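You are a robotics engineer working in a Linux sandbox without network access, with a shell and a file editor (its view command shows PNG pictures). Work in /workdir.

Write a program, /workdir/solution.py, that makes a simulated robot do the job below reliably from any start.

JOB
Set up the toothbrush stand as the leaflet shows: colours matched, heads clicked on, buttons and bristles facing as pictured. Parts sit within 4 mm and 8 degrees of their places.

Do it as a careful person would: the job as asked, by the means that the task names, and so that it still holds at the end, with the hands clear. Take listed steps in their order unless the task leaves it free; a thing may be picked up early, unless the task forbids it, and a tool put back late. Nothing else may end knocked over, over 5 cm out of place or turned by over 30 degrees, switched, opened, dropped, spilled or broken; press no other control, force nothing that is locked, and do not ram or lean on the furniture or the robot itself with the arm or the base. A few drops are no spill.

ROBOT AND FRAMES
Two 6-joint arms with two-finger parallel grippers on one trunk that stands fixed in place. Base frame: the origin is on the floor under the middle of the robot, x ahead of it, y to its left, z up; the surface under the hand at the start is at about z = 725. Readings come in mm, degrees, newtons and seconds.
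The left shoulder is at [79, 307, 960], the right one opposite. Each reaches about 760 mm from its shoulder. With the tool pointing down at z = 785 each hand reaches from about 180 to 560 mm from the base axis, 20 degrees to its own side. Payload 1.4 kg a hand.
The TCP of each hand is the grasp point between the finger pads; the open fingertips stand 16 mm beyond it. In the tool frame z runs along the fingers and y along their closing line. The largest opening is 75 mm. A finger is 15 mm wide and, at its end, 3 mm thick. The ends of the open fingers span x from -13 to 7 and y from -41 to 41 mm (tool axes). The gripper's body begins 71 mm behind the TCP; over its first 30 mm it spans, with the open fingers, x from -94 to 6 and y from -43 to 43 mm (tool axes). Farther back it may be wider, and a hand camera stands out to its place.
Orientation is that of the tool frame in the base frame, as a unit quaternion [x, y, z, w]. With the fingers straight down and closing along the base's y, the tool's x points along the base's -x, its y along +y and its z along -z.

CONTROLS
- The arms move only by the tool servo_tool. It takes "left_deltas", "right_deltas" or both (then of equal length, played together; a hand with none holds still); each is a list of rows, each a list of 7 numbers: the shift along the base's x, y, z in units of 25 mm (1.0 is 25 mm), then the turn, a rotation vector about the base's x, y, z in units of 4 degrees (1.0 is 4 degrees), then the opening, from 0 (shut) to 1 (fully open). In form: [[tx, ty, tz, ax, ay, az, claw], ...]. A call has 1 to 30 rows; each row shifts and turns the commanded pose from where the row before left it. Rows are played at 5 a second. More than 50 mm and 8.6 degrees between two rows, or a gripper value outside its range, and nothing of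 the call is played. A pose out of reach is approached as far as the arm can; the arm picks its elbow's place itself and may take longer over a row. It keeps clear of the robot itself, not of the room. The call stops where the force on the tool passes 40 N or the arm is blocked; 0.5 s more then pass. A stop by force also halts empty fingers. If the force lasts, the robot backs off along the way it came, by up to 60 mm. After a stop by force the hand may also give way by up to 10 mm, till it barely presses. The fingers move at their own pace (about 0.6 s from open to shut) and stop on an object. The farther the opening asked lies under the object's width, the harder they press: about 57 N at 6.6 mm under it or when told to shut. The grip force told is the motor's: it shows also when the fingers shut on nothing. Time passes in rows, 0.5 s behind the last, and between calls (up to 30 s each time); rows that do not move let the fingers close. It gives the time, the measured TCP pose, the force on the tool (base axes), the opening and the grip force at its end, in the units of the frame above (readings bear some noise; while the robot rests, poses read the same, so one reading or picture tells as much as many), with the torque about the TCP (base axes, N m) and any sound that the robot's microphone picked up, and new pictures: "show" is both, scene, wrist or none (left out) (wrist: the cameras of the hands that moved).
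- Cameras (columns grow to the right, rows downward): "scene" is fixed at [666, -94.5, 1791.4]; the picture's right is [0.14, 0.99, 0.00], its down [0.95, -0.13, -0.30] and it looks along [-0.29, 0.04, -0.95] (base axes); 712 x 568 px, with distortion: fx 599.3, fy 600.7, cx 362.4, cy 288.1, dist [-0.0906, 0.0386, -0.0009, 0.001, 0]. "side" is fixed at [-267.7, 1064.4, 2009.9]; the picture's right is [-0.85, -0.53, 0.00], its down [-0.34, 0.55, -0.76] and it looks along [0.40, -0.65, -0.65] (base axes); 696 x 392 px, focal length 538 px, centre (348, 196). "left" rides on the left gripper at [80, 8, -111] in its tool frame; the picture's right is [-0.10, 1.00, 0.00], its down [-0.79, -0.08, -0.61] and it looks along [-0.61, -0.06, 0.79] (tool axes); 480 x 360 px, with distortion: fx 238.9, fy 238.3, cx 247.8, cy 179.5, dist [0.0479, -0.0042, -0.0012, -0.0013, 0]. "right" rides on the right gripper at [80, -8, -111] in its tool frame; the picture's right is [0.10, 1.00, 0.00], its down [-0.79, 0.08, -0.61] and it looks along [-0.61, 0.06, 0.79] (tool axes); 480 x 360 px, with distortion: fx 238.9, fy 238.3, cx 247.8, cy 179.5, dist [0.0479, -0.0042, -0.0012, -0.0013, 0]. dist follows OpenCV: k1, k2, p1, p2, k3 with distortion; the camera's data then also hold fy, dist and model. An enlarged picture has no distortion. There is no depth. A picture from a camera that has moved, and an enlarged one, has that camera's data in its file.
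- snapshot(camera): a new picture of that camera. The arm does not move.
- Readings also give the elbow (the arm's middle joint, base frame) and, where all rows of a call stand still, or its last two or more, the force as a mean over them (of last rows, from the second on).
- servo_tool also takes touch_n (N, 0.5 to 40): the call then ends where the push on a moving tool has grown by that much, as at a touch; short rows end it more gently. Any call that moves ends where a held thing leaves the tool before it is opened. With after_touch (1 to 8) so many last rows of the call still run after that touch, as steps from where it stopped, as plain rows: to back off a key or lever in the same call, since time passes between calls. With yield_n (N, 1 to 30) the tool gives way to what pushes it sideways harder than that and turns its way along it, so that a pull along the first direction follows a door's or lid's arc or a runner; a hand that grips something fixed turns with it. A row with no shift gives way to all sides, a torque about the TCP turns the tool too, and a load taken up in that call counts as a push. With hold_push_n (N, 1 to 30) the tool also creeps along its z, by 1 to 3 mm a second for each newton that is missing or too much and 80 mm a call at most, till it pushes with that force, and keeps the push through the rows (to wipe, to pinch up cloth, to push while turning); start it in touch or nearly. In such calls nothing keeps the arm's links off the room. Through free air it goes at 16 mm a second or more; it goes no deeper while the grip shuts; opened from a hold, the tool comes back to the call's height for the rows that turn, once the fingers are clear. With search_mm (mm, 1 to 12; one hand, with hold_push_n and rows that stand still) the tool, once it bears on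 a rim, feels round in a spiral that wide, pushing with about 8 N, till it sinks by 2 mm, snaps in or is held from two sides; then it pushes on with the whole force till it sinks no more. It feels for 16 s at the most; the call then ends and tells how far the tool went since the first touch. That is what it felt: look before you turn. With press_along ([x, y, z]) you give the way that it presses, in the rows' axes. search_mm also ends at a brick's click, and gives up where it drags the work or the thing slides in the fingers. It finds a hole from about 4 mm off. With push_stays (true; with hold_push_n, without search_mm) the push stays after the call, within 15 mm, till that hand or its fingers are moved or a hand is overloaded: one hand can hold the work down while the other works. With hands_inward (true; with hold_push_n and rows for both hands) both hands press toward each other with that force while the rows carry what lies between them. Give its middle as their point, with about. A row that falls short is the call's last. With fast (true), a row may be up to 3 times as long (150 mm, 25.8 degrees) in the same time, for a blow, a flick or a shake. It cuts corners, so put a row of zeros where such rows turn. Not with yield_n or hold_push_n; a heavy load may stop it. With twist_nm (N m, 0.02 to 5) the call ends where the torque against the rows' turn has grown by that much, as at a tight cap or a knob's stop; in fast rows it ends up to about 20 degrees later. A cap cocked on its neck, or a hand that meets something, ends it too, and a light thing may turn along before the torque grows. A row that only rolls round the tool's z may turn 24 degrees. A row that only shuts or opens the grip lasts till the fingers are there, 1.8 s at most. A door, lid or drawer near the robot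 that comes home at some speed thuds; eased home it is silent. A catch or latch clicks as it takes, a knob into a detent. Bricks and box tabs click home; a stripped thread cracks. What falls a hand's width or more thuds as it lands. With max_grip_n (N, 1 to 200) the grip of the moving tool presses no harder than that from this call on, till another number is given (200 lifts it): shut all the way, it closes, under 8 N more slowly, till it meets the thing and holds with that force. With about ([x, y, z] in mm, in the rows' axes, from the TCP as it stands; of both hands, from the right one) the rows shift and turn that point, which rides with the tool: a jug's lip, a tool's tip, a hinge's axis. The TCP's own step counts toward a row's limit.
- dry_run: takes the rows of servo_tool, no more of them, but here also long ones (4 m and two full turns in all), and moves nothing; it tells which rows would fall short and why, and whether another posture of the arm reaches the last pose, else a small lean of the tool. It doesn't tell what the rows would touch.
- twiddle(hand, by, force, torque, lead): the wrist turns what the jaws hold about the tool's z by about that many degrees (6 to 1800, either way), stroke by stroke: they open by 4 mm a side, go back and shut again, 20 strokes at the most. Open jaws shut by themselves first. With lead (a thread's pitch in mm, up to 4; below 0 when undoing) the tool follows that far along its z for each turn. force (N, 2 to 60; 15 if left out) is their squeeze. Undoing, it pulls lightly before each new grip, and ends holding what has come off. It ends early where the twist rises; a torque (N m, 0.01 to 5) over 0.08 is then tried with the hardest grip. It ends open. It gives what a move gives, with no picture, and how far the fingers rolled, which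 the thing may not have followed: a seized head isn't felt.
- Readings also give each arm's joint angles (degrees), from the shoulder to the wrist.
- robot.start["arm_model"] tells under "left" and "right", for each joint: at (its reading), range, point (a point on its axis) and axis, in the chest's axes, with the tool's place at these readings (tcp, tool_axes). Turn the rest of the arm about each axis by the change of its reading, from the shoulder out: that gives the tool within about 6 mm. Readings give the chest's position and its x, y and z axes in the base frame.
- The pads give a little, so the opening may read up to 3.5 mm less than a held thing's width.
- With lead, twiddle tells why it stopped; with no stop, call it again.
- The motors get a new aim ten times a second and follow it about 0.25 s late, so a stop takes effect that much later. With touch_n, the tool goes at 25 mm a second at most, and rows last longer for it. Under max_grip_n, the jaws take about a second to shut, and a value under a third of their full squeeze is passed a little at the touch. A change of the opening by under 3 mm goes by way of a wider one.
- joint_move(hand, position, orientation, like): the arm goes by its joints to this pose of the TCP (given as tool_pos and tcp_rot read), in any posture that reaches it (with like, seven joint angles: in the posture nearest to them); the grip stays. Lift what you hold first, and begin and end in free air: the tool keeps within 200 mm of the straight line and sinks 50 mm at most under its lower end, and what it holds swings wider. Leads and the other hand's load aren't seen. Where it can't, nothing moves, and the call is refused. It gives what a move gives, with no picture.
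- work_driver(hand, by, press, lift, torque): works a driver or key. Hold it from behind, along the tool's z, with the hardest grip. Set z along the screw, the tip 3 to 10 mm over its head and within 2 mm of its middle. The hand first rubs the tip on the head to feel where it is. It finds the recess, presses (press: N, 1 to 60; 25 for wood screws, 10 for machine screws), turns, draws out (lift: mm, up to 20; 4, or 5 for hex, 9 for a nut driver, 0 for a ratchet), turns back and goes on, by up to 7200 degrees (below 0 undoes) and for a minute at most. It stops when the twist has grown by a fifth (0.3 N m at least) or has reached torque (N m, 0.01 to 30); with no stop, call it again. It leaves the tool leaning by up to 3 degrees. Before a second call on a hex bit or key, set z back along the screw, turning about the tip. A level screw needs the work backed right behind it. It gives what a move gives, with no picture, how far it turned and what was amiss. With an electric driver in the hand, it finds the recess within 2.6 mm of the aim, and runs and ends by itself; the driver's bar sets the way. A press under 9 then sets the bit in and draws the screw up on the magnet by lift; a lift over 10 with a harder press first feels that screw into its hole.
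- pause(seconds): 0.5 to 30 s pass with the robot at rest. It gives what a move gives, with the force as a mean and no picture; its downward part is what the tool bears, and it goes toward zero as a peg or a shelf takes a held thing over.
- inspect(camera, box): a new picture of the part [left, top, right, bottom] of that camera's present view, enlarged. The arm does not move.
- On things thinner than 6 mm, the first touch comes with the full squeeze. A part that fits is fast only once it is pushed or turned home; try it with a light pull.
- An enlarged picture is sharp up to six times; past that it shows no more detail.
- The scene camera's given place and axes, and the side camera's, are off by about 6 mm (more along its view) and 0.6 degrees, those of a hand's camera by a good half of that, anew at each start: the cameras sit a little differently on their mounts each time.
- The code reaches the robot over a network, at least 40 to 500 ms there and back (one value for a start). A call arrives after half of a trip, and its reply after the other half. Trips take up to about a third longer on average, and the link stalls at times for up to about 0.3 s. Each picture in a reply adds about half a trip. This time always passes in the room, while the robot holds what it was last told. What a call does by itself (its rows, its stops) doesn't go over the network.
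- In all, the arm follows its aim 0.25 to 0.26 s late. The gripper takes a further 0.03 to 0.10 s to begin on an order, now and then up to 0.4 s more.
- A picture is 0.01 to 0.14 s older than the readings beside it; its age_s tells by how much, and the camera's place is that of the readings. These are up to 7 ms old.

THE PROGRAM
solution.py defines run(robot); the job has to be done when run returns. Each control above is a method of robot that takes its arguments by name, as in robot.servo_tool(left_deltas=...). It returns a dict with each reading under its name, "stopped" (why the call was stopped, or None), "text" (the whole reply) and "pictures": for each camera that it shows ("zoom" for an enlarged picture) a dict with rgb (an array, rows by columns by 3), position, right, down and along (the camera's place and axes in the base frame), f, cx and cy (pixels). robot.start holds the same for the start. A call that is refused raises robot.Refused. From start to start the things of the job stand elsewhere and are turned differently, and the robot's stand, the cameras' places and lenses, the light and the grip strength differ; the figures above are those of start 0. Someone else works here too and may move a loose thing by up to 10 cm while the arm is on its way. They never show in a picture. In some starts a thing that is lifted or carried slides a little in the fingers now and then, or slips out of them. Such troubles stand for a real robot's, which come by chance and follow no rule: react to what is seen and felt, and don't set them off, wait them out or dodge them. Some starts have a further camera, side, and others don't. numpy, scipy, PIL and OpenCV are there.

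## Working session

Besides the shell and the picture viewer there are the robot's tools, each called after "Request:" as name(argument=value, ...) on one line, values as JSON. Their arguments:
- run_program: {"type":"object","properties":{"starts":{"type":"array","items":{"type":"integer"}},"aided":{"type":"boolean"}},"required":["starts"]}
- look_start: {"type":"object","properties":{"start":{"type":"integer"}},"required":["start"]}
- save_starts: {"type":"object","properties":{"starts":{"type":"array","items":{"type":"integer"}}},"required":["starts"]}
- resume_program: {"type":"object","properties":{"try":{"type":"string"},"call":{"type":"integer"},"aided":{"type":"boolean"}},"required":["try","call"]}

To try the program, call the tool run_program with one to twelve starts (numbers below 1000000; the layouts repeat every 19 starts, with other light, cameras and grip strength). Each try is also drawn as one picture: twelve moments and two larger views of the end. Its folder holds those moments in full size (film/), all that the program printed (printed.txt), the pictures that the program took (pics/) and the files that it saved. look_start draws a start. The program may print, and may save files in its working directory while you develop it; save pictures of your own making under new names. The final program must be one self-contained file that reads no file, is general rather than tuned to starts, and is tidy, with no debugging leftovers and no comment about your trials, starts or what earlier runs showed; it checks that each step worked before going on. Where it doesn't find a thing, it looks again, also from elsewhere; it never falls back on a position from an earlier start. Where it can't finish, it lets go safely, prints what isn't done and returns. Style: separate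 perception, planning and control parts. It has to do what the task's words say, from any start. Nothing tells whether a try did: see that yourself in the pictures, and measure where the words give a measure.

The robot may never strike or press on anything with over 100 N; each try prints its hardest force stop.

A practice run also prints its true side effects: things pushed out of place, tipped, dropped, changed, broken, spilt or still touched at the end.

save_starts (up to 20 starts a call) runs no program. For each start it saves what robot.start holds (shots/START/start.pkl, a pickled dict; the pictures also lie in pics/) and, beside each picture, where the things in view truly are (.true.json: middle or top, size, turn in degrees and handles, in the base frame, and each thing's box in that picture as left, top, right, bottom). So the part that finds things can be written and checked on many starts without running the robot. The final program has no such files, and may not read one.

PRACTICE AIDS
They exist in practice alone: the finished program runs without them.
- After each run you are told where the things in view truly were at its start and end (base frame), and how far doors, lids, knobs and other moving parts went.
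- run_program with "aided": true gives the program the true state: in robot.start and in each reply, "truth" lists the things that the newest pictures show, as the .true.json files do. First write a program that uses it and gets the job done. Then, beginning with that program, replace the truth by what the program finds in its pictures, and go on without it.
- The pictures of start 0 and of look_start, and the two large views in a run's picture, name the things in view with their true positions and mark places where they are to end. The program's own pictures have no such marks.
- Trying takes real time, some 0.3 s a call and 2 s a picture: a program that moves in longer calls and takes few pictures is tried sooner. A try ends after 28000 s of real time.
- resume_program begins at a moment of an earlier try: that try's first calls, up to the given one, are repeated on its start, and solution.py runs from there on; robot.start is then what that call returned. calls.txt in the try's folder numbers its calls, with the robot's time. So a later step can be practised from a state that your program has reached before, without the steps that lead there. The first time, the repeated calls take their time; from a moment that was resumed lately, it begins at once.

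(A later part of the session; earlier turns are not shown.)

```bash
cd /workdir; cat src/62_transfer.py
```

```text
# =====================================================================
# Planning, part 2: which hand takes a part how, and where it sets it down.
# =====================================================================

RELAY = 3.0                                 # the cost of setting a part down on the way and taking it anew
TWIST = 2.0                                 # the cost of gripping it anew in its seat to turn it
LIFT = 26.0                                 # frees a part from its cup or peg
HOVER = 22.0                                # so far over the entry of its place a part's way through the air ends
AS_IT_IS = np.where(HEADINGS == 0, 0, np.inf)[:, None, None]       # the costs of a grasp that can't be turned
PULLS = (30.0, 70.0)                        # how far a ring that can't be gripped may be drawn


class Place:
    """Where a thing is set down: a pose in a base's frame (None: the room), entered from depth above it."""

    def __init__(self, base, local, depth=0.0):
        self.base, self.local, self.depth = base, local, depth

    @property
    def pose(self):
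        """On a handle, the front is the handle's, but for a little toward the stand's."""
        if self.base is None:
            return self.local
        off = yaw_of(self.base.local) if self.base.kind == 'handle' and self.base.parent else 0
        return self.base.pose @ turn('z', -np.clip(off / 2, -2, 2)) @ self.local

    def height_of(self, thing):
        return (inverse(self.pose) @ thing.pose)[2, 3]

    def turned(self, yaw):
        return Place(self.base, self.local @ turn('z', yaw), self.depth)


def leaflet_steps(things):
    """The leaflet's steps in their order, each as the seats of its parts."""
    def socket(colour):
        return Place(things['stand'], shift(SOCKET_X[colour], 0, STAND_FLOOR), SOCKET_TOP - STAND_FLOOR)

    def neck(colour, z):
        return Place(things[f'{colour} handle'], shift(z=z), HANDLE_TOP - z)

    heads = [thing for thing in things.values() if thing.kind == 'head']
    return [{things[f'{colour} handle']: socket(colour) for colour in COLOURS},
            {things[f'{colour} ring']: neck(colour, SHOULDER_Z) for colour in COLOURS},
            {head: neck(colour, NECK_Z) for head, colour in zip(heads, COLOURS)},
            {things['dispenser']: socket('white')},
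            {things['beaker']: Place(things['stand'], shift(PEG_X, 0, STAND_FLOOR), PEG_TOP - STAND_FLOOR)}]


def turned_costs(costs):
    """From the costs of grasps on a thing, those on the same thing turned by each of the headings."""
    return np.stack([np.roll(costs, -step, 0) for step in range(len(HEADINGS))])


def only(costs):
    """No cost where these costs are finite; else inf, which spares further checks."""
    return np.where(np.isfinite(costs), 0, np.inf)


def cheapest(options):
    return min(options, key=lambda option: option[0])


class Transfer:
    """The ways to bring a part to its seat: at once, or by a free spot on the table. With no seat the part is
    only put aside, away from the points that are to be kept clear."""

    def __init__(self, scene, thing, seat, keep_clear=np.zeros((0, 3))):
        self.scene, self.thing, self.seat, self.keep_clear = scene, thing, seat, keep_clear
        self.spaces = {name: Space(scene, name, thing, scene.hands[OTHER[name]]) for name in HANDS}
        self.obstacles = self.spaces['left'].points
        self.grasps, self.own = grasps(thing.kind), grasp_costs(thing.kind, thing.faced)
        riders = [(solid, inverse(thing.pose) @ pose) for rider in scene.known()
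                  if rider.parent is thing for solid, pose in rider.placed()]
        if riders:
            gaps = hand_gaps(cloud_of(riders), self.grasps.reshape(-1, 4, 4), GRIPS[thing.kind][1])
            self.own = self.own + crowding(gaps).reshape(self.own.shape)

    def _costs(self, name, place, tools, own=0.0, checked=True):
        """Costs of tool poses in the part's frame while it is at a place."""
        space, tools, rise = self.spaces[name], place.pose @ tools, max(place.depth + 8, LIFT)
        if place.base:
            own = own + only(space.hand.joints_for(shift(z=place.depth + HOVER + 6 - space.grace) @ tools)[..., 0])
        if not checked:
            return own + reach_costs(space.hand, tools, rise)
        return space.costs(tools, GRIPS[self.thing.kind][1], rise, own + np.zeros(tools.shape[:-2]))

    def _seat_costs(self):
        if self.seat is None:
            return dict.fromkeys(HANDS, self.own)
        costs = {name: self._costs(name, self.seat, self.grasps, self.own) for name in HANDS}
        return {name: each.min(0) + np.zeros(each.shape) if self.thing.round else each for name, each in costs.items()}

    def _onward(self, spot, checked):
        """By the yaw at which the part stands on a spot: the cost of bringing it to its seat from there."""
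        usable = only(self.own.min(0))
        there = {name: self._costs(name, spot, self.grasps, usable, checked) for name in HANDS}
        direct = np.min([(turned_costs(there[name]) + self._seat_costs[name]).min((1, 2, 3)) for name in HANDS], 0)
        again = np.min([(turned_costs(there[name]) + self.own).min((1, 2, 3)) for name in HANDS], 0)
        return np.minimum(direct, again + 2 * RELAY + min(costs.min() for costs in self._seat_costs.values()))

    def _spots(self, radius):
        """Points on the table with room around them, each with the cost of its narrowness and distance."""
        points = np.array([(x, y, TABLE_Z) for x in range(240, 640, 45) for y in range(-450, 451, 45)])
        taken = np.vstack([self.obstacles, self.keep_clear])
        room = np.minimum(KDTree(taken[:, :2]).query(points[:, :2])[0], self.scene.inland(points))
        costs = np.square(np.maximum(1 - (room - radius) / 90, 0)) + norm(points - self.thing.pose[:3, 3]) / 1000
        return [(point, cost) for point, gap, cost in zip(points, room - radius, costs) if gap > 30]

    def _best(self, tools, sources):
        """Cost, hand, grasp and place, from the costs of taking the part by tool poses turned through the headings."""
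        def choice(place, onward, extra, checked=True):
            options = []
            for name, source in sources.items():
                usable = only(source.min(0))
                total = turned_costs(self._costs(name, place, tools, usable, checked)) + source
                total += onward[:, None, None, None] + extra
                step, *index = np.unravel_index(total.argmin(), total.shape)
                options.append((total.min(), name, tools[tuple(index)], place.turned(HEADINGS[step])))
            return cheapest(options)

        best = (np.inf, None, None, None)
        if self.seat is not None:
            right = (HEADINGS == 0) | self.thing.round | (not self.thing.faced)
            best = choice(self.seat, np.where(right, 0, TWIST + np.abs(wrap(HEADINGS)) / 90), 0)
        relay = RELAY * (1 if self.thing.round or self.seat is None else 2)
        if best[0] > relay + min(source.min() for source in sources.values()) + 0.6:
            spots = [(Place(None, shift(*point)), relay + narrow) for point, narrow in self._spots(self.thing.radius)]
            spots = [(choice(spot, self._onward(spot, False), extra, False)[0], spot, extra) for spot, extra in spots]
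            for hope, spot, extra in sorted(spots, key=lambda item: item[0])[:12]:
                if hope < best[0] - 0.3:
                    best = cheapest([best, choice(spot, self._onward(spot, True), extra)])
        return best

    def sources(self, pose=None):
        """The costs of the grasps where the part is, or at another pose. The fingers must close on nothing else."""
        here, (width, opening, *_) = Place(None, self.thing.pose if pose is None else pose), GRIPS[self.thing.kind]
        tools = (here.pose @ self.grasps).reshape(-1, 4, 4)
        tips = [(solid, poses) for gap in (width, (width + opening) / 2)
                for solid, poses in placed_fingers(tools, gap) if solid.traced]
        gaps = clearance(self.obstacles, tips, -np.inf).reshape(self.own.shape)
        return {name: self._costs(name, here, self.grasps, np.where(gaps > 3, self.own, np.inf)) for name in HANDS}

    def taking(self):
        """For a part at rest: cost, hand, and the tool's pose in the part's frame."""
        if not self.thing.lying:
            return self._best(self.grasps, self.sources())[:3]
        tools = lying_grasps(self.thing)
        own = own_costs(self.thing.kind, self.thing.faced, all_round(tools))[0]
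        own += 3 * np.abs((self.thing.pose @ tools)[..., 2, 1])
        sources = {name: self._costs(name, Place(None, self.thing.pose), tools, own)[0] for name in HANDS}
        options = [(costs.min() + 6 * RELAY, name, tools[0, costs.argmin()]) for name, costs in sources.items()]
        raising = np.isfinite(np.minimum(*sources.values())) & (tools[0, :, 2, 2] < -0.1)
        if raising.any():
            sources = {name: AS_IT_IS + costs[raising] for name, costs in sources.items()}
            options.append(self._best(all_round(tools[:, raising]), sources)[:3])
        return cheapest(options)

    def setting(self):
        """For a part in the hand: cost and place."""
        cost, _, _, place = self._best(all_round(inverse(self.thing.local)), {self.thing.parent.name: AS_IT_IS})
        return cost, place

    def laying(self):
        """For a fallen part in the hand: cost and place to lay it with its top toward a hand, for a better grasp."""
        thing, space = self.thing, self.spaces[self.thing.parent.name]
        heading = np.arctan2(thing.pose[1, 2], thing.pose[0, 2]) / DEG
        lying, options = turn('z', -heading) @ laid_flat(thing.pose, LYING[thing.kind]), [(np.inf, None)]
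        for point, narrow in self._spots(thing.radius):
            poses = shift(*point + thing.radius * UP) @ turn('z', HEADINGS) @ lying @ shift(*-thing.middle)
            room = np.min([distances(space.points, solid, poses) for solid in thing.solids]
                          + [self.scene.inland(apply(poses, thing.box)).min(1) - 10], axis=0)
            outward = poses[:, :3, 2] @ np.transpose([unit((point - base) * (1, 1, 0)) for base in ARM_BASE.values()])
            wish = (3 * outward + [abs(norm((point - base)[:2]) - 420) / 60 for base in ARM_BASE.values()]).min(1)
            costs = space.costs(poses @ inverse(thing.local), GRIPS[thing.kind][1], LIFT,
                                wish + narrow + crowding(room - 10))
            options.append((costs.min(), Place(None, poses[costs.argmin()])))
        return cheapest(options)

    def neighbour(self):
        """The nearest loose part that may be in the hands' way, if any."""
        loose = {other: norm(other.pose[:2, 3] - self.thing.pose[:2, 3]) for other in self.scene.known(*LYING)
                 if other is not self.thing and other.parent is None and other.kind != 'ring'}
        return min((other for other in loose if loose[other] < 130), key=loose.get, default=None)

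    def twisting(self):
        """For a part in its seat: cost, hand and grasp to turn it toward its front, and how far that goes."""
        wanted, options = yaw_of(inverse(self.thing.pose) @ self.seat.pose), []
        usable = only(self.own.min(0))
        for name in HANDS:
            worst = there = self._costs(name, Place(None, self.thing.pose), self.grasps, usable)
            for step in range(1, int(abs(wanted) / 10) + 2):
                worst = np.maximum(worst, np.roll(there, -step if wanted > 0 else step, 0))
                angle = np.clip(wanted, -10 * step, 10 * step)
                total = worst + self.own + (TWIST + abs(wanted - angle) / 30 if angle != wanted else 0)
                options.append((total.min(), name, self.grasps.reshape(-1, 4, 4)[total.argmin()], angle))
        return cheapest(options)

    def drawing(self):
        """For a ring that can't be gripped where it is: cost, hand, the pose in which the shut fingertips rest in
        its hole, and the way to draw it."""
        pose, options = self.thing.pose, [(np.inf, None, None, None)]
        heading, tilt, roll = np.reshape(np.meshgrid(HEADINGS, range(0, 70, 5), (-90, 0, 90)), (3, -1))
        tools = tool_pose(pose[:3, 3] + 7 * UP, heading, tilt) @ turn('z', roll) @ shift(-1, 0, -14)
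        here = {name: space.costs(tools, SHUT, LIFT, np.abs(tilt - 25) / 30) for name, space in self.spaces.items()}
        for way in np.vstack([length * turn('z', HEADINGS[::3])[:, :3, 0] for length in PULLS]):
            path = moved(pose, 3 * UP + np.linspace(0, 1, 9)[:, None] * way)
            gaps = distances(self.obstacles, self.thing.solids[0], path)
            inland = self.scene.inland(path[:, :3, 3])
            if gaps.min() < min(gaps[0], 2.5) - 0.5 or inland[-1] < min(inland[0], 25) - 3:
                continue
            onward = min(costs.min() for costs in self.sources(moved(pose, way)).values()) + norm(way) / 100
            for name, costs in here.items():
                for part in (0.5, 1):
                    costs = costs + self.spaces[name].costs(moved(tools, part * way), SHUT, LIFT, only(costs)) / 2
                options.append((costs.min() + onward, name, tools[costs.argmin()], way))
        return cheapest(options)
```

```bash
cd /workdir; cat src/80_worker.py
```

```text
# =====================================================================
# Control, part 2: the skills. Each checks its result and raises Trouble if
# it did not work.
# =====================================================================

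SIDE = {'left': 1, 'right': -1}
# Places of the left hand as (x, y, z, heading, tilt), above everything on the table; the right one mirrors them.
PARKED, FOLDED = (230, 500, 1030, 45, 20), (230, 120, 1050, -45, 20)
ROUND_VIEWS = [(330, 150, 1010, -25, 5), (300, 380, 1010, 10, 0), (321, 300, 1020, 0, 20)]
# For each kind: the height over its seat where the close fit begins, and how exactly (mm) it is brought there.
FITS = {'handle': (23, 1.0), 'dispenser': (23, 1.0), 'beaker': (5, 1.2), 'ring': (8, 0.7), 'head': (18, 0.6)}
PECKS = [(0, 0), (0, 0), (1.8, 0), (-1.8, 0), (0, 1.8), (0, -1.8), (3.4, 0), (-3.4, 0)]
HOME = {'handle': 2.8, 'dispenser': 2.8, 'beaker': 4.0, 'ring': 2.8, 'head': 2.8}     # lower than this is seated
SEAT_PUSHES, CLICK_PUSHES = (3, 6), (9, 13, 19)                 # N, tried in turn
HALF_ON = 6.5                               # so far over its seat a head rests before it is pressed
PRESSED = 0.3                               # the share by which the opening may change while a part is pressed
EMPTY = 2.5                                 # fingers that shut farther than this hold nothing
FOLLOW = 0.1                                # the share by which a handle follows when its head is pressed and turned
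YAW_LIMIT, YAW_DOUBT = 4.0, 2.3             # degrees by which a front may be off, and to which that must be known


def posture(name, x, y, z, heading, tilt):
    return arm_joints(name, tool_pose((x, SIDE[name] * y, z), SIDE[name] * heading, tilt))[0]


class Worker:
    def __init__(self, robot):
        self.scene = Scene(robot.start)
        self.driver, self.hands, self.belief = Driver(robot, self.scene), self.scene.hands, self.scene.belief
        self.fixed_cameras = [camera for camera in self.scene.cameras if camera not in HANDS]
        self.clicked = set()
        for camera in ('scene', *HANDS):
            self.scene.see(camera, robot.start['pictures'][camera])

    # ----- getting about -----

    def own_way(self, name, goal):
        hand = self.hands[name]
        opening = hand.opening if hand.held else max(hand.opening, self.driver.claw[name])
        return Space(self.scene, name).way(goal, opening)

    def way(self, name, goal):
        """A way to a posture; the other arm is parked if there is none past it."""
        if np.isnan(goal).any():
            raise Trouble(f'a pose is out of the {name} arm\'s reach')
        way = self.own_way(name, goal)
        if way is None and (aside := self.own_way(OTHER[name], posture(OTHER[name], *PARKED))) is not None:
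            self.driver.play({OTHER[name]: aside})
            way = self.own_way(name, goal)
        if way is None:
            raise Trouble(f'no free way for the {name} arm')
        return way

    def park(self, name, place=PARKED):
        if np.abs(self.hands[name].joints - posture(name, *place)).max() > 5:
            self.driver.play({name: self.way(name, posture(name, *place))})

    def stand_back(self):
        """Parks both arms where they hide the least of the table from the scene camera."""
        table = np.array([(x, y, TABLE_Z) for x in range(280, 660, 40) for y in range(-440, 441, 40)])
        camera = self.scene.cameras['scene'].pose
        for name, hand in self.hands.items():
            parked, folded = (self.scene.clear_share('scene', camera, table, hand.placed(posture(name, *place)))
                              for place in (PARKED, FOLDED))
            self.park(name, FOLDED if folded > parked + 0.04 else PARKED)

    def make_room(self, name, pose):
        """Parks the other arm if it is near this hand's work."""
        other, joints = self.hands[OTHER[name]], self.hands[name].joints_for(pose[None])
        alone = Space(self.scene, name, *self.scene.known())
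        if norm(other.pose[:3, 3] - pose[:3, 3]) < 220 or not alone.gaps(np.nan_to_num(joints), OPEN)[0] > FAR - 1:
            self.park(other.name)

    def approach(self, name, goal, watched):
        """Goes to a pose that depends on the watched things, and looks at them once more before it gets there."""
        hand = self.hands[name]
        for _ in range(3):
            pose, count = goal(), self.scene.count
            self.make_room(name, pose)
            way = self.way(name, hand.joints_for(pose))
            far = np.nonzero(norm(hand.frames_at(way)[-1][:, :3, 3] - pose[:3, 3]) > 70)[0]
            halt = far[-1] + 2 if len(far) else 0
            if halt:
                self.driver.play({name: way[:halt]})
                self.check_hold(name)
            self.driver.look(name)
            self.check_seen(watched, count)
            offset, rotation = gap_between(pose, goal())
            if norm(offset) < 14 and norm(rotation) < 6:
                rest = moved(hand.frames_at(way[halt:])[-1], offset)
                return self.driver.move(name, [*rest[:-1], goal()], 30)
            if norm(offset) > 40 or norm(rotation) > 25:
                break
        raise Trouble('the work has moved')

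    # ----- looking -----

    def look_around(self):
        """Both hands look over the whole table, and so do the fixed cameras."""
        if self.scene.edges is not None:
            for name in HANDS:
                self.park(name)
        for name, hand in self.hands.items():
            if not hand.held:
                self.driver.claw[name] = SHUT
        for view in ROUND_VIEWS:
            self.driver.play({name: [posture(name, *view)] for name in HANDS}, 40)
            for name in HANDS:
                self.driver.look(name)
        self.stand_back()
        for camera in self.fixed_cameras:
            self.driver.look(camera)
        if not self.scene.things['leaflet'].known:
            self.scene.find_table()
            self.scene.find_leaflet()

    def look_over_table(self, thing):
        """With the arms aside, the fixed cameras go over the table in enlarged pictures until one shows the thing."""
        self.stand_back()
        self.driver.look('scene')
        tiles = [(x, y, TABLE_Z) for x in (300, 520, 740) for y in np.linspace(-520, 520, 5)]
        corners = np.array([(x, y, 0) for x in (-130, 130) for y in (-160, 160)])
        last = np.r_[thing.pose[:2, 3], TABLE_Z]
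        for middle in [last, *sorted(tiles, key=lambda tile: norm(tile - last))]:
            for camera in self.fixed_cameras:
                if thing.lost:
                    self.driver.look_closely(camera, middle + corners, search=True)

    def look_at(self, thing, points, ranges, wish):
        """Brings a free hand's camera to a clear view of points of the thing; gives the direction it looked from."""
        shown = [thing, thing.parent] if thing.kind in ('ring', 'beaker') else [thing]
        options = [(*viewpoint(self.scene, name, points, shown, ranges, wish), name)
                   for name, hand in self.hands.items() if not hand.held]
        _, joints, name = cheapest(options)
        if joints is None:
            return None
        self.driver.claw[name] = OPEN
        self.driver.play({name: self.way(name, joints)})
        self.driver.look(name)
        if thing.seen:
            self.driver.look_closely(name, thing.surroundings() if thing.lost or thing.glimpsed else thing.span(), True)
        return unit(self.scene.cameras[name].pose[:3, 3] - points.mean(0))

    def look_at_front(self, thing, attempt):
        """Looks at a button or bristles from the front, at each attempt from another height."""
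        rise = (0.35, 0.15, 0.55, 0.35)[attempt] * (1 if thing.kind == 'handle' else 2)
        best = unit(rise * thing.pose[:3, 2] - thing.pose[:3, 1])
        points = apply(thing.pose, thing.solids[-1].points[::12] * (1, 1.2, 1))
        self.look_at(thing, points, (150, 300),
                     lambda ways: 10 * (1 - ways @ best) + 10 * np.square(ways @ thing.pose[:3, 0]))

    def second_view(self, name, points, shown):
        """Has the other hand's camera watch the points from across this hand's line of sight; a head, if it can be,
        against the table."""
        other, cameras, middle = OTHER[name], self.scene.cameras, points.mean(0)
        first = unit((cameras[name].pose[:3, 3] - middle) * (1, 1, 0))
        second = cameras[other].pose[:3, 3] - middle

        def pale(ways):
            return self.scene.pale_behind(middle, ways) * (shown[0].kind == 'head')

        share = self.scene.clear_share(other, cameras[other].pose, points, self.scene.solids(*shown))
        if share < 0.6 or norm(second) > 520 or abs(unit(second) @ first) > 0.7 or pale(unit(second)[None])[0]:
            joints = viewpoint(self.scene, other, points, shown, (260, 520),
                               lambda ways: 2 * np.square(ways @ first) + np.square(ways[:, 2]) + 0.9 * pale(ways))[1]
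            way = None if joints is None else Space(self.scene, other).way(joints, OPEN)
            if way is None:
                return []
            self.driver.claw[other] = OPEN
            self.driver.play({other: way})
        self.driver.look(other)
        return [other]

    def check_seen(self, things, since):
        for thing in things:
            if thing.lost and thing.missed > since:
                raise Trouble(f'the {thing.name} is not where it was')

    def align(self, name, goal, cameras, focus, tolerance, height, tries):
        """Looks closely and corrects until the tool is within the tolerance sideways, and in height."""
        hand = self.hands[name]
        for attempt in range(tries + 1):
            for camera in cameras:
                self.driver.look_closely(camera, focus())
            offset, rotation = gap_between(hand.pose, goal())
            if norm(offset) > 16 or norm(rotation) > 15:
                raise Trouble('the work has shifted')
            if attempt == tries or (norm(offset[:2]) < tolerance and abs(offset[2]) < height and norm(rotation) < 1.5):
                return
            self.driver.move(name, [goal()], 3)

    # ----- taking -----

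    def check_hold(self, name, *tolerance):
        hand = self.hands[name]
        if hand.held and hand.slipped(*tolerance):
            raise Trouble(f'the {hand.held.name} has slipped')
        hand.gripped = hand.opening

    def reach(self, thing, name, goal):
        """Brings the tool to a pose on a thing along its own z, by sight; goal gives it for a distance back.
        A clicked head is found by its handle, for it may not stand out against the leaflet."""
        count, focus = self.scene.count, thing.span
        witness = thing.parent if thing in self.clicked and thing.parent else thing
        self.approach(name, lambda: goal(BACK_OFF), [thing])
        try:
            self.driver.look(name)
            self.align(name, lambda: goal(BACK_OFF), [name], focus, 2.5, 5, 2)
            witness.question(count)
            if witness.lost:
                thing.glimpsed = thing.kind in LYING and thing.parent is None
                raise Trouble(f'the {thing.name} is not where it was')
            self.driver.move(name, [goal(BACK_OFF / 2), goal(8)], 8)
            self.align(name, lambda: goal(8), [name], focus, 1.8, 3, 1)
            self.driver.move(name, [goal()], 2.5)
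            self.align(name, goal, [name], focus, 1.2, 1.3 if thing.radius < 10 or thing.lying else 2, 2)
            self.check_seen([thing], count)
        except Trouble:
            self.hands[name].mishaps.append(goal())
            self.withdraw(name)
            raise

    def grasp(self, thing, name, grasp):
        """Closes the fingers on a thing with the tool at this pose in its frame."""
        hand, (width, opening, *_), planned = self.hands[name], GRIPS[thing.kind], thing.pose
        any_yaw = thing.round or thing.lying or not thing.faced

        def goal(back=0.0):
            return (unturned(thing.pose, planned) if any_yaw else thing.pose) @ grasp @ shift(z=-back)

        self.driver.claw[name] = opening
        self.reach(thing, name, goal)
        if not -8 < self.driver.grip(name, SHUT) - width < 4:
            hand.mishaps.append(hand.pose)
            self.belief.loosen(thing, thing.slack())
            self.driver.grip(name, opening)
            self.withdraw(name)
            raise Trouble(f'the fingers did not close well on the {thing.name}')
        self.belief.hang(thing, hand)
        self.belief.loosen(thing, thing.slack() / 16 + np.diag(spread(0, 0, 0, 15 * thing.lying) ** 2))
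        thing.faced &= not (thing.lying and thing.kind == 'head')       # it rolls as the fingers close
        hand.held, hand.gripped, hand.insecure = thing, hand.opening, False

    def take(self, thing, name, grasp):
        self.grasp(thing, name, grasp)
        self.clicked.discard(thing)
        start = self.hands[name].pose
        self.driver.move(name, [moved(start, LIFT * part * UP) for part in (0.3, 0.6, 1)], 6)
        self.check_hold(name)
        self.belief.loosen(thing, thing.slack() / 16)
        self.driver.look_closely(name, thing.span())

    def withdraw(self, name):
        """Draws the fingers back from between things."""
        hand = self.hands[name]
        postures = hand.joints_for(hand.pose @ shift(z=-np.linspace(0, BACK_OFF, 7)[1:]))
        self.driver.play({name: postures[np.isfinite(strain(postures))]}, 10)

    # ----- setting down -----

    def relax(self, name):
        """Takes all push off the tool."""
        self.driver.play({name: [self.hands[name].joints]}, 8, free=False)

    def resting(self, thing, seat):
        """The pose in which a part rests in its seat, in the frame of the seat's base."""
        return seat.local @ shift(z=HALF_ON * (thing.kind == 'head' and thing not in self.clicked))

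    def release(self, name, place):
        """Lets go of a thing that rests at a place, and looks whether it stays there."""
        hand = self.hands[name]
        thing = hand.held
        self.relax(name)
        self.belief.hang(thing, place.base)
        self.belief.loosen(thing, spread(1.5, 2.5, 2, 4))
        if place.base:
            rest = unturned(self.resting(thing, place), thing.local)
            self.belief.pin(thing, place.base, rest, spread(0.4, 0.8, 0.8, 1e3))
            self.belief.loosen(thing, spread(0, (rest - place.local)[2, 3] / 2, 0, 0))
        elif not thing.lying:
            self.scene.settle(thing)
        hand.held, thing.glimpsed = None, False
        thing.question(self.scene.count)
        self.driver.grip(name, GRIPS[thing.kind][1])
        self.withdraw(name)
        self.driver.look(name)
        self.driver.look_closely(name, thing.span())

    def put(self, thing, place):
        name, hand = thing.parent.name, thing.parent
        planned = place.pose @ inverse(thing.local)
        any_yaw = thing.round or not thing.faced or lean_of(place.pose) > 45

        def goal(height, aside=(0, 0, 0)):
            pose = unturned(place.pose, planned @ thing.local) if any_yaw else place.pose
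            return moved(pose @ inverse(thing.local), height * (pose[:3, 2] if place.base else UP) + aside)

        self.belief.loosen(thing, thing.slack() / 9)
        self.approach(name, lambda: goal(place.depth + HOVER), [place.base] if place.base else [])
        self.check_hold(name)
        self.belief.loosen(thing, thing.slack() / 9)
        self.driver.look(name)
        if place.base is None:
            self.align(name, lambda: goal(HOVER), [name], thing.span, 6, 6, 1)
            self.driver.move(name, [goal(8)], 5)
            self.driver.move(name, [goal(-2)], 2, free=False)
        else:
            self.driver.heard = ''
            try:
                self.insert(thing, place, goal)
            except Trouble:
                if not self.has_clicked(thing) and self.lift_off(thing, place):
                    rise = max((goal(place.depth + 12) - hand.pose)[2, 3], 0)
                    self.driver.move(name, [moved(hand.pose, rise * part * UP) for part in (0.3, 0.6, 1)], 6)
                    raise
        self.release(name, place)

    def insert(self, thing, place, goal):
        """Lowers the held thing into its seat. Where it bears on the rim, it is lifted and tried again beside."""
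        name, (gate, tolerance) = thing.parent.name, FITS[thing.kind]
        hand, count, cameras = self.hands[name], self.scene.count, [name]

        def focus():
            reach = thing.radius + 5
            seat = apply(place.pose, np.array([(x, y, -12) for x in (-reach, reach) for y in (-reach, reach)]))
            return np.vstack([thing.span(high=30), seat])

        if thing.kind in FRONTS:
            self.driver.look_closely(name, thing.span())
        foot, others = apply(thing.pose, np.outer((-12, 0), UP)), self.scene.solids(thing, place.base)
        in_view = self.scene.clear_share(name, self.scene.cameras[name].pose, foot, others) == 1
        if thing.kind in ('ring', 'head', 'beaker') or not in_view:
            points = np.vstack([apply(place.pose, np.outer((-20, -10, 0, 8, 16), UP)), thing.pose[:3, 3]])
            cameras = self.second_view(name, points, [thing, place.base]) + cameras
        if gate < place.depth - 1:
            self.driver.move(name, [goal(place.depth + 8)], 6)
            self.align(name, lambda: goal(place.depth + 8), cameras, focus, 2 * tolerance, 4, 3)
        forward, inside = unit(np.cross(hand.pose[:3, 1], UP)), max(gate - 4, HOME[thing.kind])
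        for along, across in PECKS:
            aside = along * forward + across * np.cross(UP, forward)
            self.driver.move(name, [goal(gate + 6.5, aside)], 5)
            self.align(name, lambda: goal(gate + 6.5, aside), cameras, focus, tolerance, 3, 4)
            self.check_seen([place.base, thing], count)
            self.driver.move(name, [goal(gate, aside), goal(max(gate - 10, -2), aside)], 2.5, free=False)
            if place.height_of(thing) > inside:
                self.driver.move(name, [goal(max(gate - 10, 0), aside)], 4, force=-2.5 * UP, free=False)
            self.check_hold(name, PRESSED)
            entered = place.height_of(thing) < inside or self.has_clicked(thing)
            if entered and self.press_home(thing, place, lambda height: goal(height, aside)):
                return
            if not self.lift_off(thing, place):
                self.press_home(thing, place, goal)
                return
        raise Trouble(f'the {thing.name} does not go into its seat')

    def lift_off(self, thing, place):
        """Lifts a part out of the close fit of its seat, and tells whether it came free. A head that sticks half on
        its shaft takes the handle along; then both are lowered again."""
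        hand, base, rest = thing.parent, place.base, place.base.local
        self.relax(hand.name)
        start, rise = hand.pose, max(FITS[thing.kind][0] + 6.5 - place.height_of(thing), 0)
        self.driver.move(hand.name, [moved(start, rise * UP)], 5, free=False)
        self.belief.loosen(thing, thing.slack() / 4)
        if thing.kind != 'head' or rise < 12:
            return True
        self.belief.loosen(base, spread(0, rise / 2, 0, 0))
        self.driver.look(hand.name)
        self.driver.look_closely(hand.name, np.vstack([base.span(low=BUTTON_Z), thing.span(high=30)]))
        if place.height_of(thing) > 2 * HALF_ON:
            return True
        self.driver.move(hand.name, [start], 4, free=False)
        self.belief.hang(base, base.parent, shift(z=(rest - base.local)[2, 3]))
        self.belief.loosen(base, base.slack() / 4)
        return False

    def has_clicked(self, thing):
        if thing.kind == 'head' and 'snap' in self.driver.heard:
            self.clicked.add(thing)
        return thing in self.clicked

    def press_home(self, thing, place, goal):
        """Pushes a part that has entered its seat all the way down; a head, until it clicks."""
        name, head = thing.parent.name, thing.kind == 'head'

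        def home():
            return self.has_clicked(thing) if head else place.height_of(thing) < HOME[thing.kind]

        if place.height_of(thing) > HOME[thing.kind]:
            self.driver.move(name, [goal(0 if head else -2)], 4, free=False)
        for push in CLICK_PUSHES if head else SEAT_PUSHES:
            if not home():
                with contextlib.suppress(Trouble):
                    self.driver.move(name, [goal(0)], 4, force=-push * UP, free=False)
        self.check_hold(name, PRESSED)
        return home()

    # ----- turning, drawing and sliding -----

    def twist(self, thing, seat, name, grasp, angle):
        """Turns a part in its seat by an angle at most toward its front. A head is pressed down meanwhile, so that
        its handle follows but little."""
        head, follow = thing.kind == 'head', FOLLOW * (thing.kind == 'head')
        self.grasp(thing, name, grasp)
        try:
            if head and thing not in self.clicked:
                self.driver.heard, home = '', unturned(seat.pose, thing.pose) @ inverse(thing.local)
                was_home = seat.height_of(thing) < HOME['head']
                if self.press_home(thing, seat, lambda height: moved(home, height * UP)) or was_home:
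                    self.clicked.add(thing)
                else:
                    self.hands[name].mishaps.append(home)
            angle = np.clip(yaw_of(inverse(thing.pose) @ seat.pose) / (1 - follow), -abs(angle) - 5, abs(angle) + 5)
            poses = thing.pose @ turn('z', np.linspace(0, angle, int(abs(angle) / 5) + 2)) @ inverse(thing.local)
            if head:
                self.belief.hang(seat.base, seat.base.parent, turn('z', follow * angle))
                self.belief.loosen(seat.base, spread(0, 0, 0, 3 + follow * abs(angle)))
            self.driver.move(name, poses, 4, force=-CLICK_PUSHES[1] * head * UP, free=False)
        finally:
            self.release(name, seat)

    def draw_in(self, ring, name, pose, way):
        """Sets the shut fingertips into a ring and draws it over the table."""
        hand, start = self.hands[name], ring.pose[:3, 3]
        self.driver.claw[name] = SHUT
        self.reach(ring, name, lambda back=0.0: moved(pose, ring.pose[:3, 3] - start + (back + 4) * UP))
        self.belief.hang(ring, hand)
        poses = [moved(hand.pose, part * way - 5 * UP) for part in np.linspace(0, 1, 11)]
        try:
            self.driver.move(name, poses, 3, force=-2.5 * UP, free=False)
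        finally:
            self.belief.hang(ring, None)
            self.belief.loosen(ring, 4 * ring.slack() + np.diag(spread(0, 8, 3, 0) ** 2))
            self.scene.settle(ring)
            self.driver.move(name, [moved(hand.pose, BACK_OFF * part * UP) for part in (0.3, 0.6, 1)], 6)
        self.driver.look(name)

    def slide(self, name, grasp, goal):
        """Slides the stand over the table to a table pose."""
        stand, hand = self.scene.things['stand'], self.hands[name]
        self.grasp(stand, name, grasp)
        try:
            for _ in range(2):
                poses = sweep(table_pose(stand.pose), goal, 13)
                self.driver.move(name, poses[1:] @ inverse(poses[0]) @ hand.pose, 12, free=False)
                self.belief.loosen(stand, stand.slack() / 4)
                self.driver.look(name)
                miss = goal - table_pose(stand.pose)
                if norm(miss[:2]) < 12 and abs(wrap(miss[2])) < 5:
                    break
        finally:
            self.release(name, Place(None, stand.pose))

    def let_go(self):
        """The last resort: lowers what the hands hold until it rests on something, and opens."""
        for name, hand in self.hands.items():
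            if hand.held:
                drop = np.linspace(0, hand.held.span()[:, 2].min() - TABLE_Z, 12)
                postures = hand.joints_for(moved(hand.pose, -np.outer(drop, UP)))
                with contextlib.suppress(Trouble):
                    self.driver.play({name: postures[np.isfinite(strain(postures, GRACE))]}, 5, free=False, touch_n=8)
                self.release(name, Place(None, hand.held.pose))

    def look_at_slipped(self, name):
        """Looks for a part that has slipped in the fingers. Until it is seen, it is taken to hang as low as it can."""
        hand = self.hands[name]
        thing, hand.gripped, hand.insecure = hand.held, hand.opening, True
        if not thing.lying:
            self.belief.hang(thing, hand, shift(z=min(inverse(thing.local)[2, 3] - thing.box[1, 2] - 10, 0)))
        thing.faced = thing.kind not in FRONTS
        thing.question(self.scene.count)
        self.driver.look(name)
        self.driver.look_closely(name, thing.surroundings())

    def expect_in_seat(self, thing, seat):
        """Has a part that went missing near its seat looked for in it; tells whether it is such a part."""
        if not seat or seat.base.lost or norm((thing.pose - seat.pose)[:2, 3]) > 25:
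            return False
        self.belief.reset(thing, seat.base, self.resting(thing, seat), spread(1.5, 2.5, 3, 15))
        thing.known, thing.faced = True, thing.kind not in FRONTS
        thing.question(self.scene.count)
        return True

    def note_drop(self, hand, seat):
        thing, hand.held = hand.held, None
        if not self.expect_in_seat(thing, seat):
            self.belief.reset(thing, None, shift(*hand.pose[:2, 3], TABLE_Z), np.zeros(6))
            thing.known = False

    def recover(self, seats):
        """After trouble: notes what has slipped in the fingers or out of them, and looks at how things stand."""
        for name, hand in self.hands.items():
            if hand.held and self.driver.grip(name, SHUT) < EMPTY:
                self.note_drop(hand, seats.get(hand.held))
            elif hand.held and (hand.slipped() or (hand.held.lost and not hand.insecure)):
                self.look_at_slipped(name)
        self.driver.look('scene')
```

```bash
cd /workdir; cat src/60_reach.py src/70_driver.py
```

```text
# =====================================================================
# Planning, part 1: clearances, grasps and ways through the air.
# =====================================================================

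FAR = 25.0                                  # clearances are not told apart beyond this
ROOM = 18.0                                 # with less clearance the hand only moves straight and slowly
GRACE = 2.2                                 # mm and degrees by which margins may shrink once a part is in the hand
STRAIGHT_ELBOW = np.arctan2(FOREARM[1], FOREARM[0]) / DEG - 90
HEADINGS, TILTS = np.arange(0, 360, 10), np.arange(-90, 91, 10)
BACK_OFF = 45.0
LEVERS = np.array([9, 8, 6, 4, 3, 2])        # about how many mm the hand moves for a degree of each joint
OPEN, SHUT = 75.0, 0.0
# For each kind: width, opening for the approach, place of the axis along the pads, heights of the fingertips.
GRIPS = {'handle': (27, 41, 0, (54, 72, 92)), 'dispenser': (28, 42, 0, (44, 62, 82)),
         'beaker': (50, 66, 0, (32, 46, 58)), 'head': (13.6, 28, 11, (7.5,)), 'ring': (18, 32, 15, (1.8,)),
         'stand': (37.4, 52, 10, (STAND_FLOOR + 5, STAND_FLOOR + 11))}


def distances(points, solid, poses):
    """For each pose of a solid, its distance from the nearest of the points."""
    result, reach = np.full(len(poses), FAR), solid.radius + FAR
    if len(poses):
        centres = apply(poses, solid.centre[None])[:, 0]
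        points = points[((points > centres.min(0) - reach) & (points < centres.max(0) + reach)).all(1)]
        for first in range(0, len(poses), 400):
            rows, columns = np.nonzero(cdist(centres[first:first + 400], points) < reach)
            rows += first
            local = np.einsum('ni,nij->nj', points[columns] - poses[rows, :3, 3], poses[rows, :3, :3])
            np.minimum.at(result, rows, (local @ solid.bounds[:, :3].T + solid.bounds[:, 3]).max(1))
    return result


def cloud_of(placed):
    return np.vstack([np.zeros((0, 3))] + [apply(pose, solid.cloud) for solid, pose in placed])


def clearance(points, placed, floor=TABLE_Z):
    """How far solids at stacks of poses stay from the points and the floor. Fingertips may come 3 mm closer."""
    return np.min([np.minimum(distances(points, solid, poses), apply(poses, solid.points)[..., 2].min(1) - floor)
                   + 3 * (solid.colour == 'dark' and solid.traced) for solid, poses in placed], axis=0)


def strain(joints, grace=0.0):
    """Cost of a posture: it grows toward the joints' ends and the straight elbow, and is inf too near them."""
    low = np.maximum(JOINT_LOW, np.where(np.arange(6) == 2, STRAIGHT_ELBOW + 8, -180))
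    room = np.minimum(joints - low, JOINT_HIGH - joints).min(-1) + grace
    cost = np.square(np.maximum(1 - room / 20, 0)) + np.square(joints[..., 4:] / (90, 150)).sum(-1)
    return np.where(room > 3, cost, np.inf)


def crowding(gaps):
    return np.where(gaps > 4, 2 * np.square(np.maximum(1 - gaps / 16, 0)), np.inf)


def all_round(tools):
    """Tool poses in a thing's frame, turned about its axis through the headings."""
    return turn('z', HEADINGS)[:, None, None] @ tools


def tilted_grasps(kind, tilts):
    """Tool poses in a thing's frame, by tilt and height, with the thing's axis between the pads."""
    _, _, along, heights = GRIPS[kind]
    across = (1 + 3.6 * np.clip(tilts / 25, -1, 1)) * along / 15
    poses = turn('y', 180 - tilts) @ shift(-across, 0, -along)
    lowest = apply(poses, FINGERTIP)[..., 2].min(1)
    return shift(z=np.array(heights) - lowest[:, None]) @ poses[:, None]


@functools.cache
def grasps(kind):
    return all_round(tilted_grasps(kind, TILTS))


def lying_grasps(thing):
    """Tool poses in a fallen part's frame that come from above and keep the fingertips off what it lies on."""
    tilts, rolls = np.reshape(np.meshgrid(np.r_[-150:-20:10, 30:160:10], (-20, -10, 0, 10, 20)), (2, -1))
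    pose, (_, opening, along, _) = thing.pose, GRIPS[thing.kind]
    headings = turn('z', np.arctan2(-pose[2, 1], -pose[2, 0]) / DEG + rolls + np.where(tilts < 0, 180, 0))
    tools = headings[:, None] @ tilted_grasps(thing.kind, tilts)
    inward = (headings[:, :3, 0] * np.sign(tilts)[:, None])[:, None]
    tips = apply(tools, np.vstack([(FINGERTIP + (0, opening / 2, 0)) * (1, side, 1) for side in (-1, 1)]))
    floor = max(TABLE_Z, apply(pose, thing.solids[0].points)[:, 2].min())
    back = ((floor + 2 - pose[2, 3] - tips @ pose[2, :3]).max(-1) / -(inward @ pose[2, :3])).clip(-along / 3, None)
    past_axis = (tips * inward[:, :, None]).sum(-1).max(-1) - back
    return (frame(position=-back[..., None] * inward) @ tools)[past_axis > 3.5][None]


def retreats(tools, rise=None):
    """The poses along which the open hand comes and goes; with rise, also those of the lift."""
    poses = [tools @ shift(z=-back) for back in (0, BACK_OFF / 2, BACK_OFF)]
    return poses + ([] if rise is None else [shift(z=rise) @ tools])


def hand_gaps(points, tools, opening):
    """How far the open hand stays from the points while it comes and goes."""
    return np.min([clearance(points, [(solid, poses) for solid in hand_solids('left')[:3]]
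                             + placed_fingers(poses, opening), -np.inf) for poses in retreats(tools)], axis=0)


def own_costs(kind, faced, tools):
    """Cost of grasps all round a thing: the hand must clear it, and the fingers its button or bristles."""
    width, opening, *_ = GRIPS[kind]
    solids = Thing(kind, COLOURS[0] if kind in ('handle', 'ring') else None).solids
    body = cloud_of([(solid, np.eye(4)) for solid in (solids[:-1] if kind in FRONTS else solids)])
    gaps = hand_gaps(body, tools[0].reshape(-1, 4, 4), opening + 2).reshape(tools.shape[1:3])
    costs = np.where(gaps > 3, 0, np.inf) + np.zeros(tools.shape[:3])
    if kind in FRONTS:
        least = {'handle': 0.5, 'head': -2.6}[kind]
        gaps = np.min([distances(solids[-1].cloud, *item) for item in
                       placed_fingers(tools.reshape(-1, 4, 4), width - 2)], axis=0).reshape(costs.shape)
        gaps = gaps if faced else gaps.min(0)
        costs += np.where(gaps > least, 0.3 * np.maximum(1 - (gaps - least) / 3, 0), np.inf)
    tilts = np.arctan2(-tools[..., 2, 0], -tools[..., 2, 2]) / DEG
    return costs + (1.0 if kind in ('head', 'ring') else 0.5) * np.minimum(np.square((tilts - 18) / 28), 4)


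@functools.cache
def grasp_costs(kind, faced):
    return own_costs(kind, faced, grasps(kind))


def reach_costs(hand, tools, rise):
    """What it takes to reach grasps at these tool poses, to come and go and to lift, if nothing is in the way."""
    return np.maximum(*(strain(hand.joints_for(poses)) for poses in (tools, shift(z=rise) @ tools)))


class Space:
    """The room in which one arm moves: the things and the other arm, but for the given ones."""

    def __init__(self, scene, name, *but):
        self.hand, self.inland = scene.hands[name], scene.inland
        self.grace = GRACE if self.hand.held else 0.0
        self.points = cloud_of([item for node in (*scene.known(), scene.hands[OTHER[name]])
                                if not any(node.rides_on(left_out) for left_out in (self.hand, *but))
                                for item in node.placed()] + [(SHELF, np.eye(4))])
        self.body = np.vstack([ARM_FOOT.cloud * (part, part, 1) + ARM_BASE[name] for part in (0.25, 0.6, 1)]
                              + [SHELF.cloud + SHELF_MARGIN])

    def gaps(self, joints, opening, load=None):
        placed = self.hand.placed(joints, opening)
        tools = placed[len(ARM_SOLIDS)][1]
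        cargo = [(solid, tools @ load.local) for solid in load.solids] if load else []
        camera = distances(self.body, self.hand.solids[-1], arm_frames(self.hand.name, joints)[-1])
        return np.minimum(clearance(self.points, placed + cargo), camera)

    def costs(self, tools, opening, rise, costs):
        """Adds to the costs of grasps at these tool poses what it takes to reach them, come, go and lift."""
        costs, shape = np.array(costs, float).ravel(), np.shape(costs)
        joints = [self.hand.joints_for(poses) for poses in retreats(tools.reshape(-1, 4, 4), rise)]
        costs += np.max([strain(each, self.grace) for each in joints], axis=0)
        for mishap in self.hand.mishaps:
            unlike = np.square((tools - mishap) / (1, 1, 1, 60)).sum((-1, -2)).ravel()
            costs += 1.5 * np.maximum(1 - unlike, 0)
        gaps = np.full(len(costs), FAR)
        for each in joints:
            alive = np.isfinite(costs) & (gaps > 4)
            if alive.any():
                gaps[alive] = np.minimum(gaps[alive], self.gaps(each[alive], opening) + self.grace)
        return (costs + crowding(gaps)).reshape(shape)

    def _steps(self, corners):
        """Joint angles along straight lines between corners, close enough together to be checked."""
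        pieces = [corners[:1]]
        for a, b in zip(corners, corners[1:]):
            count = int(np.abs(b - a) @ LEVERS / 14) + 1
            pieces.append(np.linspace(a, b, count + 1)[1:])
        return np.vstack(pieces)

    def _routes(self, ends):
        """Routes between two postures by corners above and behind them, the shortest first."""
        random, rises, corners = np.random.default_rng(0), np.array([25, 50, 80, 120, 170, 230]), []
        for joints, tool in zip(ends, self.hand.frames_at(ends)[-1]):
            inward = unit((ARM_BASE[self.hand.name] - tool[:3, 3]) * (1, 1, 0))
            poses = np.vstack([frame(position=rises[:, None] * (UP + pull * inward)) @ tool for pull in (0, 0.7)]
                              + [tool @ shift(z=-rises[:4])])
            every = np.vstack([self.hand.joints_for(poses), joints + rises[1:, None] * (0, -0.12, 0, 0.04, 0, 0)])
            corners.append(np.vstack([joints, every[np.isfinite(strain(every))]]))
        routes = [np.array([ends[0], a, b, ends[1]]) for a in corners[0] for b in corners[1]]
        for _ in range(300):
            a, b = (each[random.integers(len(each))] for each in corners)
            middle = (a + b) / 2 + random.normal((0, -12, 0, 0, 0, 0), (12, 15, 15, 20, 15, 15))
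            if np.isfinite(strain(middle)):
                routes.append(np.array([ends[0], a, middle, b, ends[1]]))
        return sorted(routes, key=lambda route: norm(np.diff(route, axis=0) * LEVERS).sum() + 60 * len(route))

    def _lead(self, joints, opening):
        """Short steps from a posture straight out to where there is room, coming no nearer to anything."""
        tool, leads = self.hand.frames_at(joints)[-1], []
        for direction in (-tool[:3, 2], unit(UP - tool[:3, 2]), UP):
            steps = self.hand.joints_for(moved(tool, np.arange(8, 121, 8)[:, None] * direction))
            steps = np.vstack([joints, steps[np.minimum.accumulate(np.isfinite(strain(steps)))]])
            gaps = self.gaps(steps, opening, self.hand.held)
            clear = (np.minimum.accumulate(gaps) > gaps[0] - 1.5) & (gaps > ROOM)
            leads += [steps[:clear.argmax() + 1]] if clear.any() else []
        return min(leads, key=len, default=joints[None])

    def _crossing(self, ends, opening):
        """Steps between two postures that keep a margin, except where these do not; longer ones where there is room.
        If it can be, a load stays over the table."""
        places, least = self.hand.frames_at(ends)[-1][:, :3, 3], self.gaps(ends, opening, self.hand.held)
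        routes = self._routes(ends)
        for margin, slope, tries, brink in ((FAR - 1, 0.25, 120, 90), (12, 0.15, len(routes), -np.inf)):
            for route in routes[:tries]:
                steps = self._steps(route)
                track = self.hand.frames_at(steps)[-1][:, :3, 3]
                if self.hand.held and self.inland(track).min() < min(brink, self.inland(places).min() - 10):
                    continue
                apart = cdist(track, places)
                need = np.minimum(margin, (least - np.clip(least / 5, 1, 3) + slope * apart).min(1))
                if len(steps) > 8 and (self.gaps(steps[2::6], opening, self.hand.held) < need[2::6]).any():
                    continue
                gaps = self.gaps(steps, opening, self.hand.held)
                if (gaps >= need).all():
                    roomy = (ndimage.minimum_filter1d(gaps, 7) > FAR - 1) & (apart[:, 1] > 0)
                    return steps[~roomy | (np.arange(len(steps)) % 3 == 0)]
        return None

    def way(self, goal, opening):
        """Joint angles, a row apart, along a short and clear way to the goal."""
        start = self.hand.joints
        direct = np.linspace(start, goal, int(np.abs(goal - start) @ LEVERS / 10) + 2)
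        if len(direct) < 10 and (gaps := self.gaps(direct, opening, self.hand.held)).min() > gaps[[0, -1]].min() - 0.5:
            return direct
        out, back = self._lead(start, opening), self._lead(goal, opening)[::-1]
        crossing = self._crossing(np.array([out[-1], back[0]]), opening)
        return None if crossing is None else np.vstack([out[1:], crossing, back[1:]])


def viewpoint(scene, name, points, shown, ranges, wish):
    """Cost and joint angles for a hand's camera to see points on the shown things, from a distance within the ranges.
    wish gives the cost of each direction from the points to the camera."""
    hand, mount, random = scene.hands[name], scene.cameras[name].local, np.random.default_rng(scene.count)
    azimuth, slope, distance = random.uniform((-180, 12, ranges[0]), (180, 90, ranges[1]), (6000, 3)).T
    sight = tool_pose((0, 0, 0), azimuth, 90 - slope)[:, :3, 2]
    tools = tool_pose((0, 0, 0), azimuth + random.normal(0, 18, 6000), 90 - slope - 38 + random.normal(0, 14, 6000))
    tools[:, :3, 3] = points.mean(0) - distance[:, None] * sight - tools[:, :3, :3] @ mount[:3, 3]
    joints = hand.joints_for(tools)
    costs = strain(joints) + wish(-sight) + distance / 300 + np.nan_to_num(norm((joints - hand.joints) * LEVERS)) / 1500
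    order, best = np.argsort(costs)[:min(500, np.isfinite(costs).sum())], (np.inf, None)
    if not len(order):
        return best
    placed = scene.solids(hand, *shown)
    for index in order[Space(scene, name).gaps(joints[order], OPEN) > FAR - 1][:60]:
        if costs[index] < best[0]:
            share = scene.clear_share(name, tools[index] @ mount, points, placed + hand.placed(joints[index], OPEN)[2:])
            if share > 0.25:
                best = min(best, (costs[index] + 4 * (1 - share), joints[index]), key=lambda option: option[0])
    return best


# =====================================================================
# Control, part 1: the driver turns postures and true tool poses into rows,
# and hands every reply to the scene.
# =====================================================================

STIFFNESS = np.array([80, 80, 80, 10, 10, 10]) * 1000.0     # of the joints, N mm per radian
FRICTION = np.array([0.06, 0.33, 0.14, 0.14, 0.1, 0.1])     # degrees by which each joint trails its aim


class Trouble(Exception):
    """A step did not go as planned."""


class Driver:
    def __init__(self, robot, scene):
        self.robot, self.scene, self.reply, self.heard = robot, scene, robot.start, ''
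        self.aim = {name: hand.reading for name, hand in scene.hands.items()}
        self.goal = {name: hand.joints for name, hand in scene.hands.items()}
        self.claw = {name: hand.opening for name, hand in scene.hands.items()}
        self.heading = {name: np.zeros(6) for name in HANDS}        # which way each joint last went
        self.sag = {name: np.zeros((2, 3)) for name in HANDS}       # shift and turn that the aim must be ahead

    def _call(self, control, **arguments):
        try:
            return getattr(self.robot, control)(**arguments)
        except self.robot.Refused as refusal:
            for name in HANDS:
                self._forget_aim(name)
            raise Trouble(f'{control} was refused ({refusal})') from refusal

    def _forget_aim(self, name):
        self.aim[name], self.goal[name] = self.scene.hands[name].reading, self.scene.hands[name].joints

    def _command(self, name, joints, force):
        """The aim that brings the motors to these angles and pushes with a force (N, base axes) at the TCP."""
        self.heading[name] = (self.heading[name] + (joints - self.goal[name]) / 0.15).clip(-1, 1)
        self.goal[name] = joints
        torques = arm_jacobian(name, joints)[:3].T @ (arm_frames(name, joints)[-1][:3, :3].T @ force)
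        ahead = self.heading[name] * FRICTION + torques / STIFFNESS / DEG
        return moved(arm_frames(name, joints + ahead)[-1], *self.sag[name])

    def _rows(self, name, postures, pace, force):
        rows, claw = [], float(np.clip(self.claw[name] / OPEN, 0, 1))
        for joints in postures:
            aim = self._command(name, joints, force)
            offset, rotation = gap_between(self.aim[name], aim)
            count = int(max(norm(offset) / pace, norm(rotation) / np.clip(pace / 4, 2, 8)) + 0.999) or 1
            rows += [[*map(float, offset / count / 25), *map(float, rotation / count / 4), claw]] * count
            self.aim[name] = aim
        return rows + [[0.0] * 6 + [claw]]

    def play(self, paths, pace=45.0, force=np.zeros(3), free=True, **options):
        """Takes one hand or both through postures, at most pace mm a row. In free air the sag is learnt."""
        rows = {name: self._rows(name, postures, pace, force) for name, postures in paths.items()}
        length, short = max(map(len, rows.values())), False
        rows = {name: part + part[-1:] * (length - len(part)) for name, part in rows.items()}
        for first in range(0, length, 30):
            deltas = {f'{name}_deltas': part[first:first + 30] for name, part in rows.items()}
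            self.reply = self._call('servo_tool', **deltas, **options)
            self.scene.read(self.reply)
            self.heard += ' '.join(line for line in self.reply['text'].split('\n') if 'heard' in line)
            if self.reply['stopped'] or 'measured one' in self.reply['text'] or 'out of reach' in self.reply['text']:
                short = True
                break
        for name in paths:
            hand = self.scene.hands[name]
            if short:
                self._forget_aim(name)
            elif free:
                miss = np.array(gap_between(hand.reading, arm_frames(name, self.goal[name])[-1]))
                self.sag[name] = (self.sag[name] + miss * (0.9 if norm(miss[0]) > 3 else 0.55)).clip(-20, 20)
        if self.reply['stopped'] or (short and first + 30 < length):
            raise Trouble(self.reply['stopped'] or 'the arm fell short of its way')

    def move(self, name, poses, pace, **options):
        """Takes the tool through true poses."""
        postures = self.scene.hands[name].joints_for(np.array(poses))
        if np.isnan(postures).any():
            raise Trouble(f'a pose is out of the {name} arm\'s reach')
        self.play({name: postures}, pace, **options)

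    def grip(self, name, opening):
        self.claw[name] = opening
        self.play({name: []}, free=False)
        return self.scene.hands[name].opening

    def look(self, camera):
        self.scene.see(camera, self._call('snapshot', camera=camera)['pictures'][camera])

    def look_closely(self, camera, points, search=False):
        """An enlarged picture of these points, if the camera has them in view."""
        lens = self.scene.lenses[camera]
        seen = apply(inverse(self.scene.cameras[camera].pose), points)
        if seen[:, 2].max() < 20:
            return
        size = np.array(lens['rgb'].shape[1::-1])
        pixels = ((lens['cx'], lens['cy']) + lens['f'] * seen[:, :2] / seen[:, 2:].clip(20, None)).clip(0, size)
        if np.ptp(pixels, axis=0).min() < 2:
            return
        half = size * np.clip((np.ptp(pixels, axis=0) / size).max() / 2 + 0.03, 1 / 12, 0.4)
        middle = ((pixels.min(0) + pixels.max(0)) / 2).clip(half, size - half)
        reply = self._call('inspect', camera=camera, box=[int(v) for v in (*(middle - half), *(middle + half))])
        self.scene.see(camera, reply['pictures']['zoom'], enlarged=True, search=search)
```

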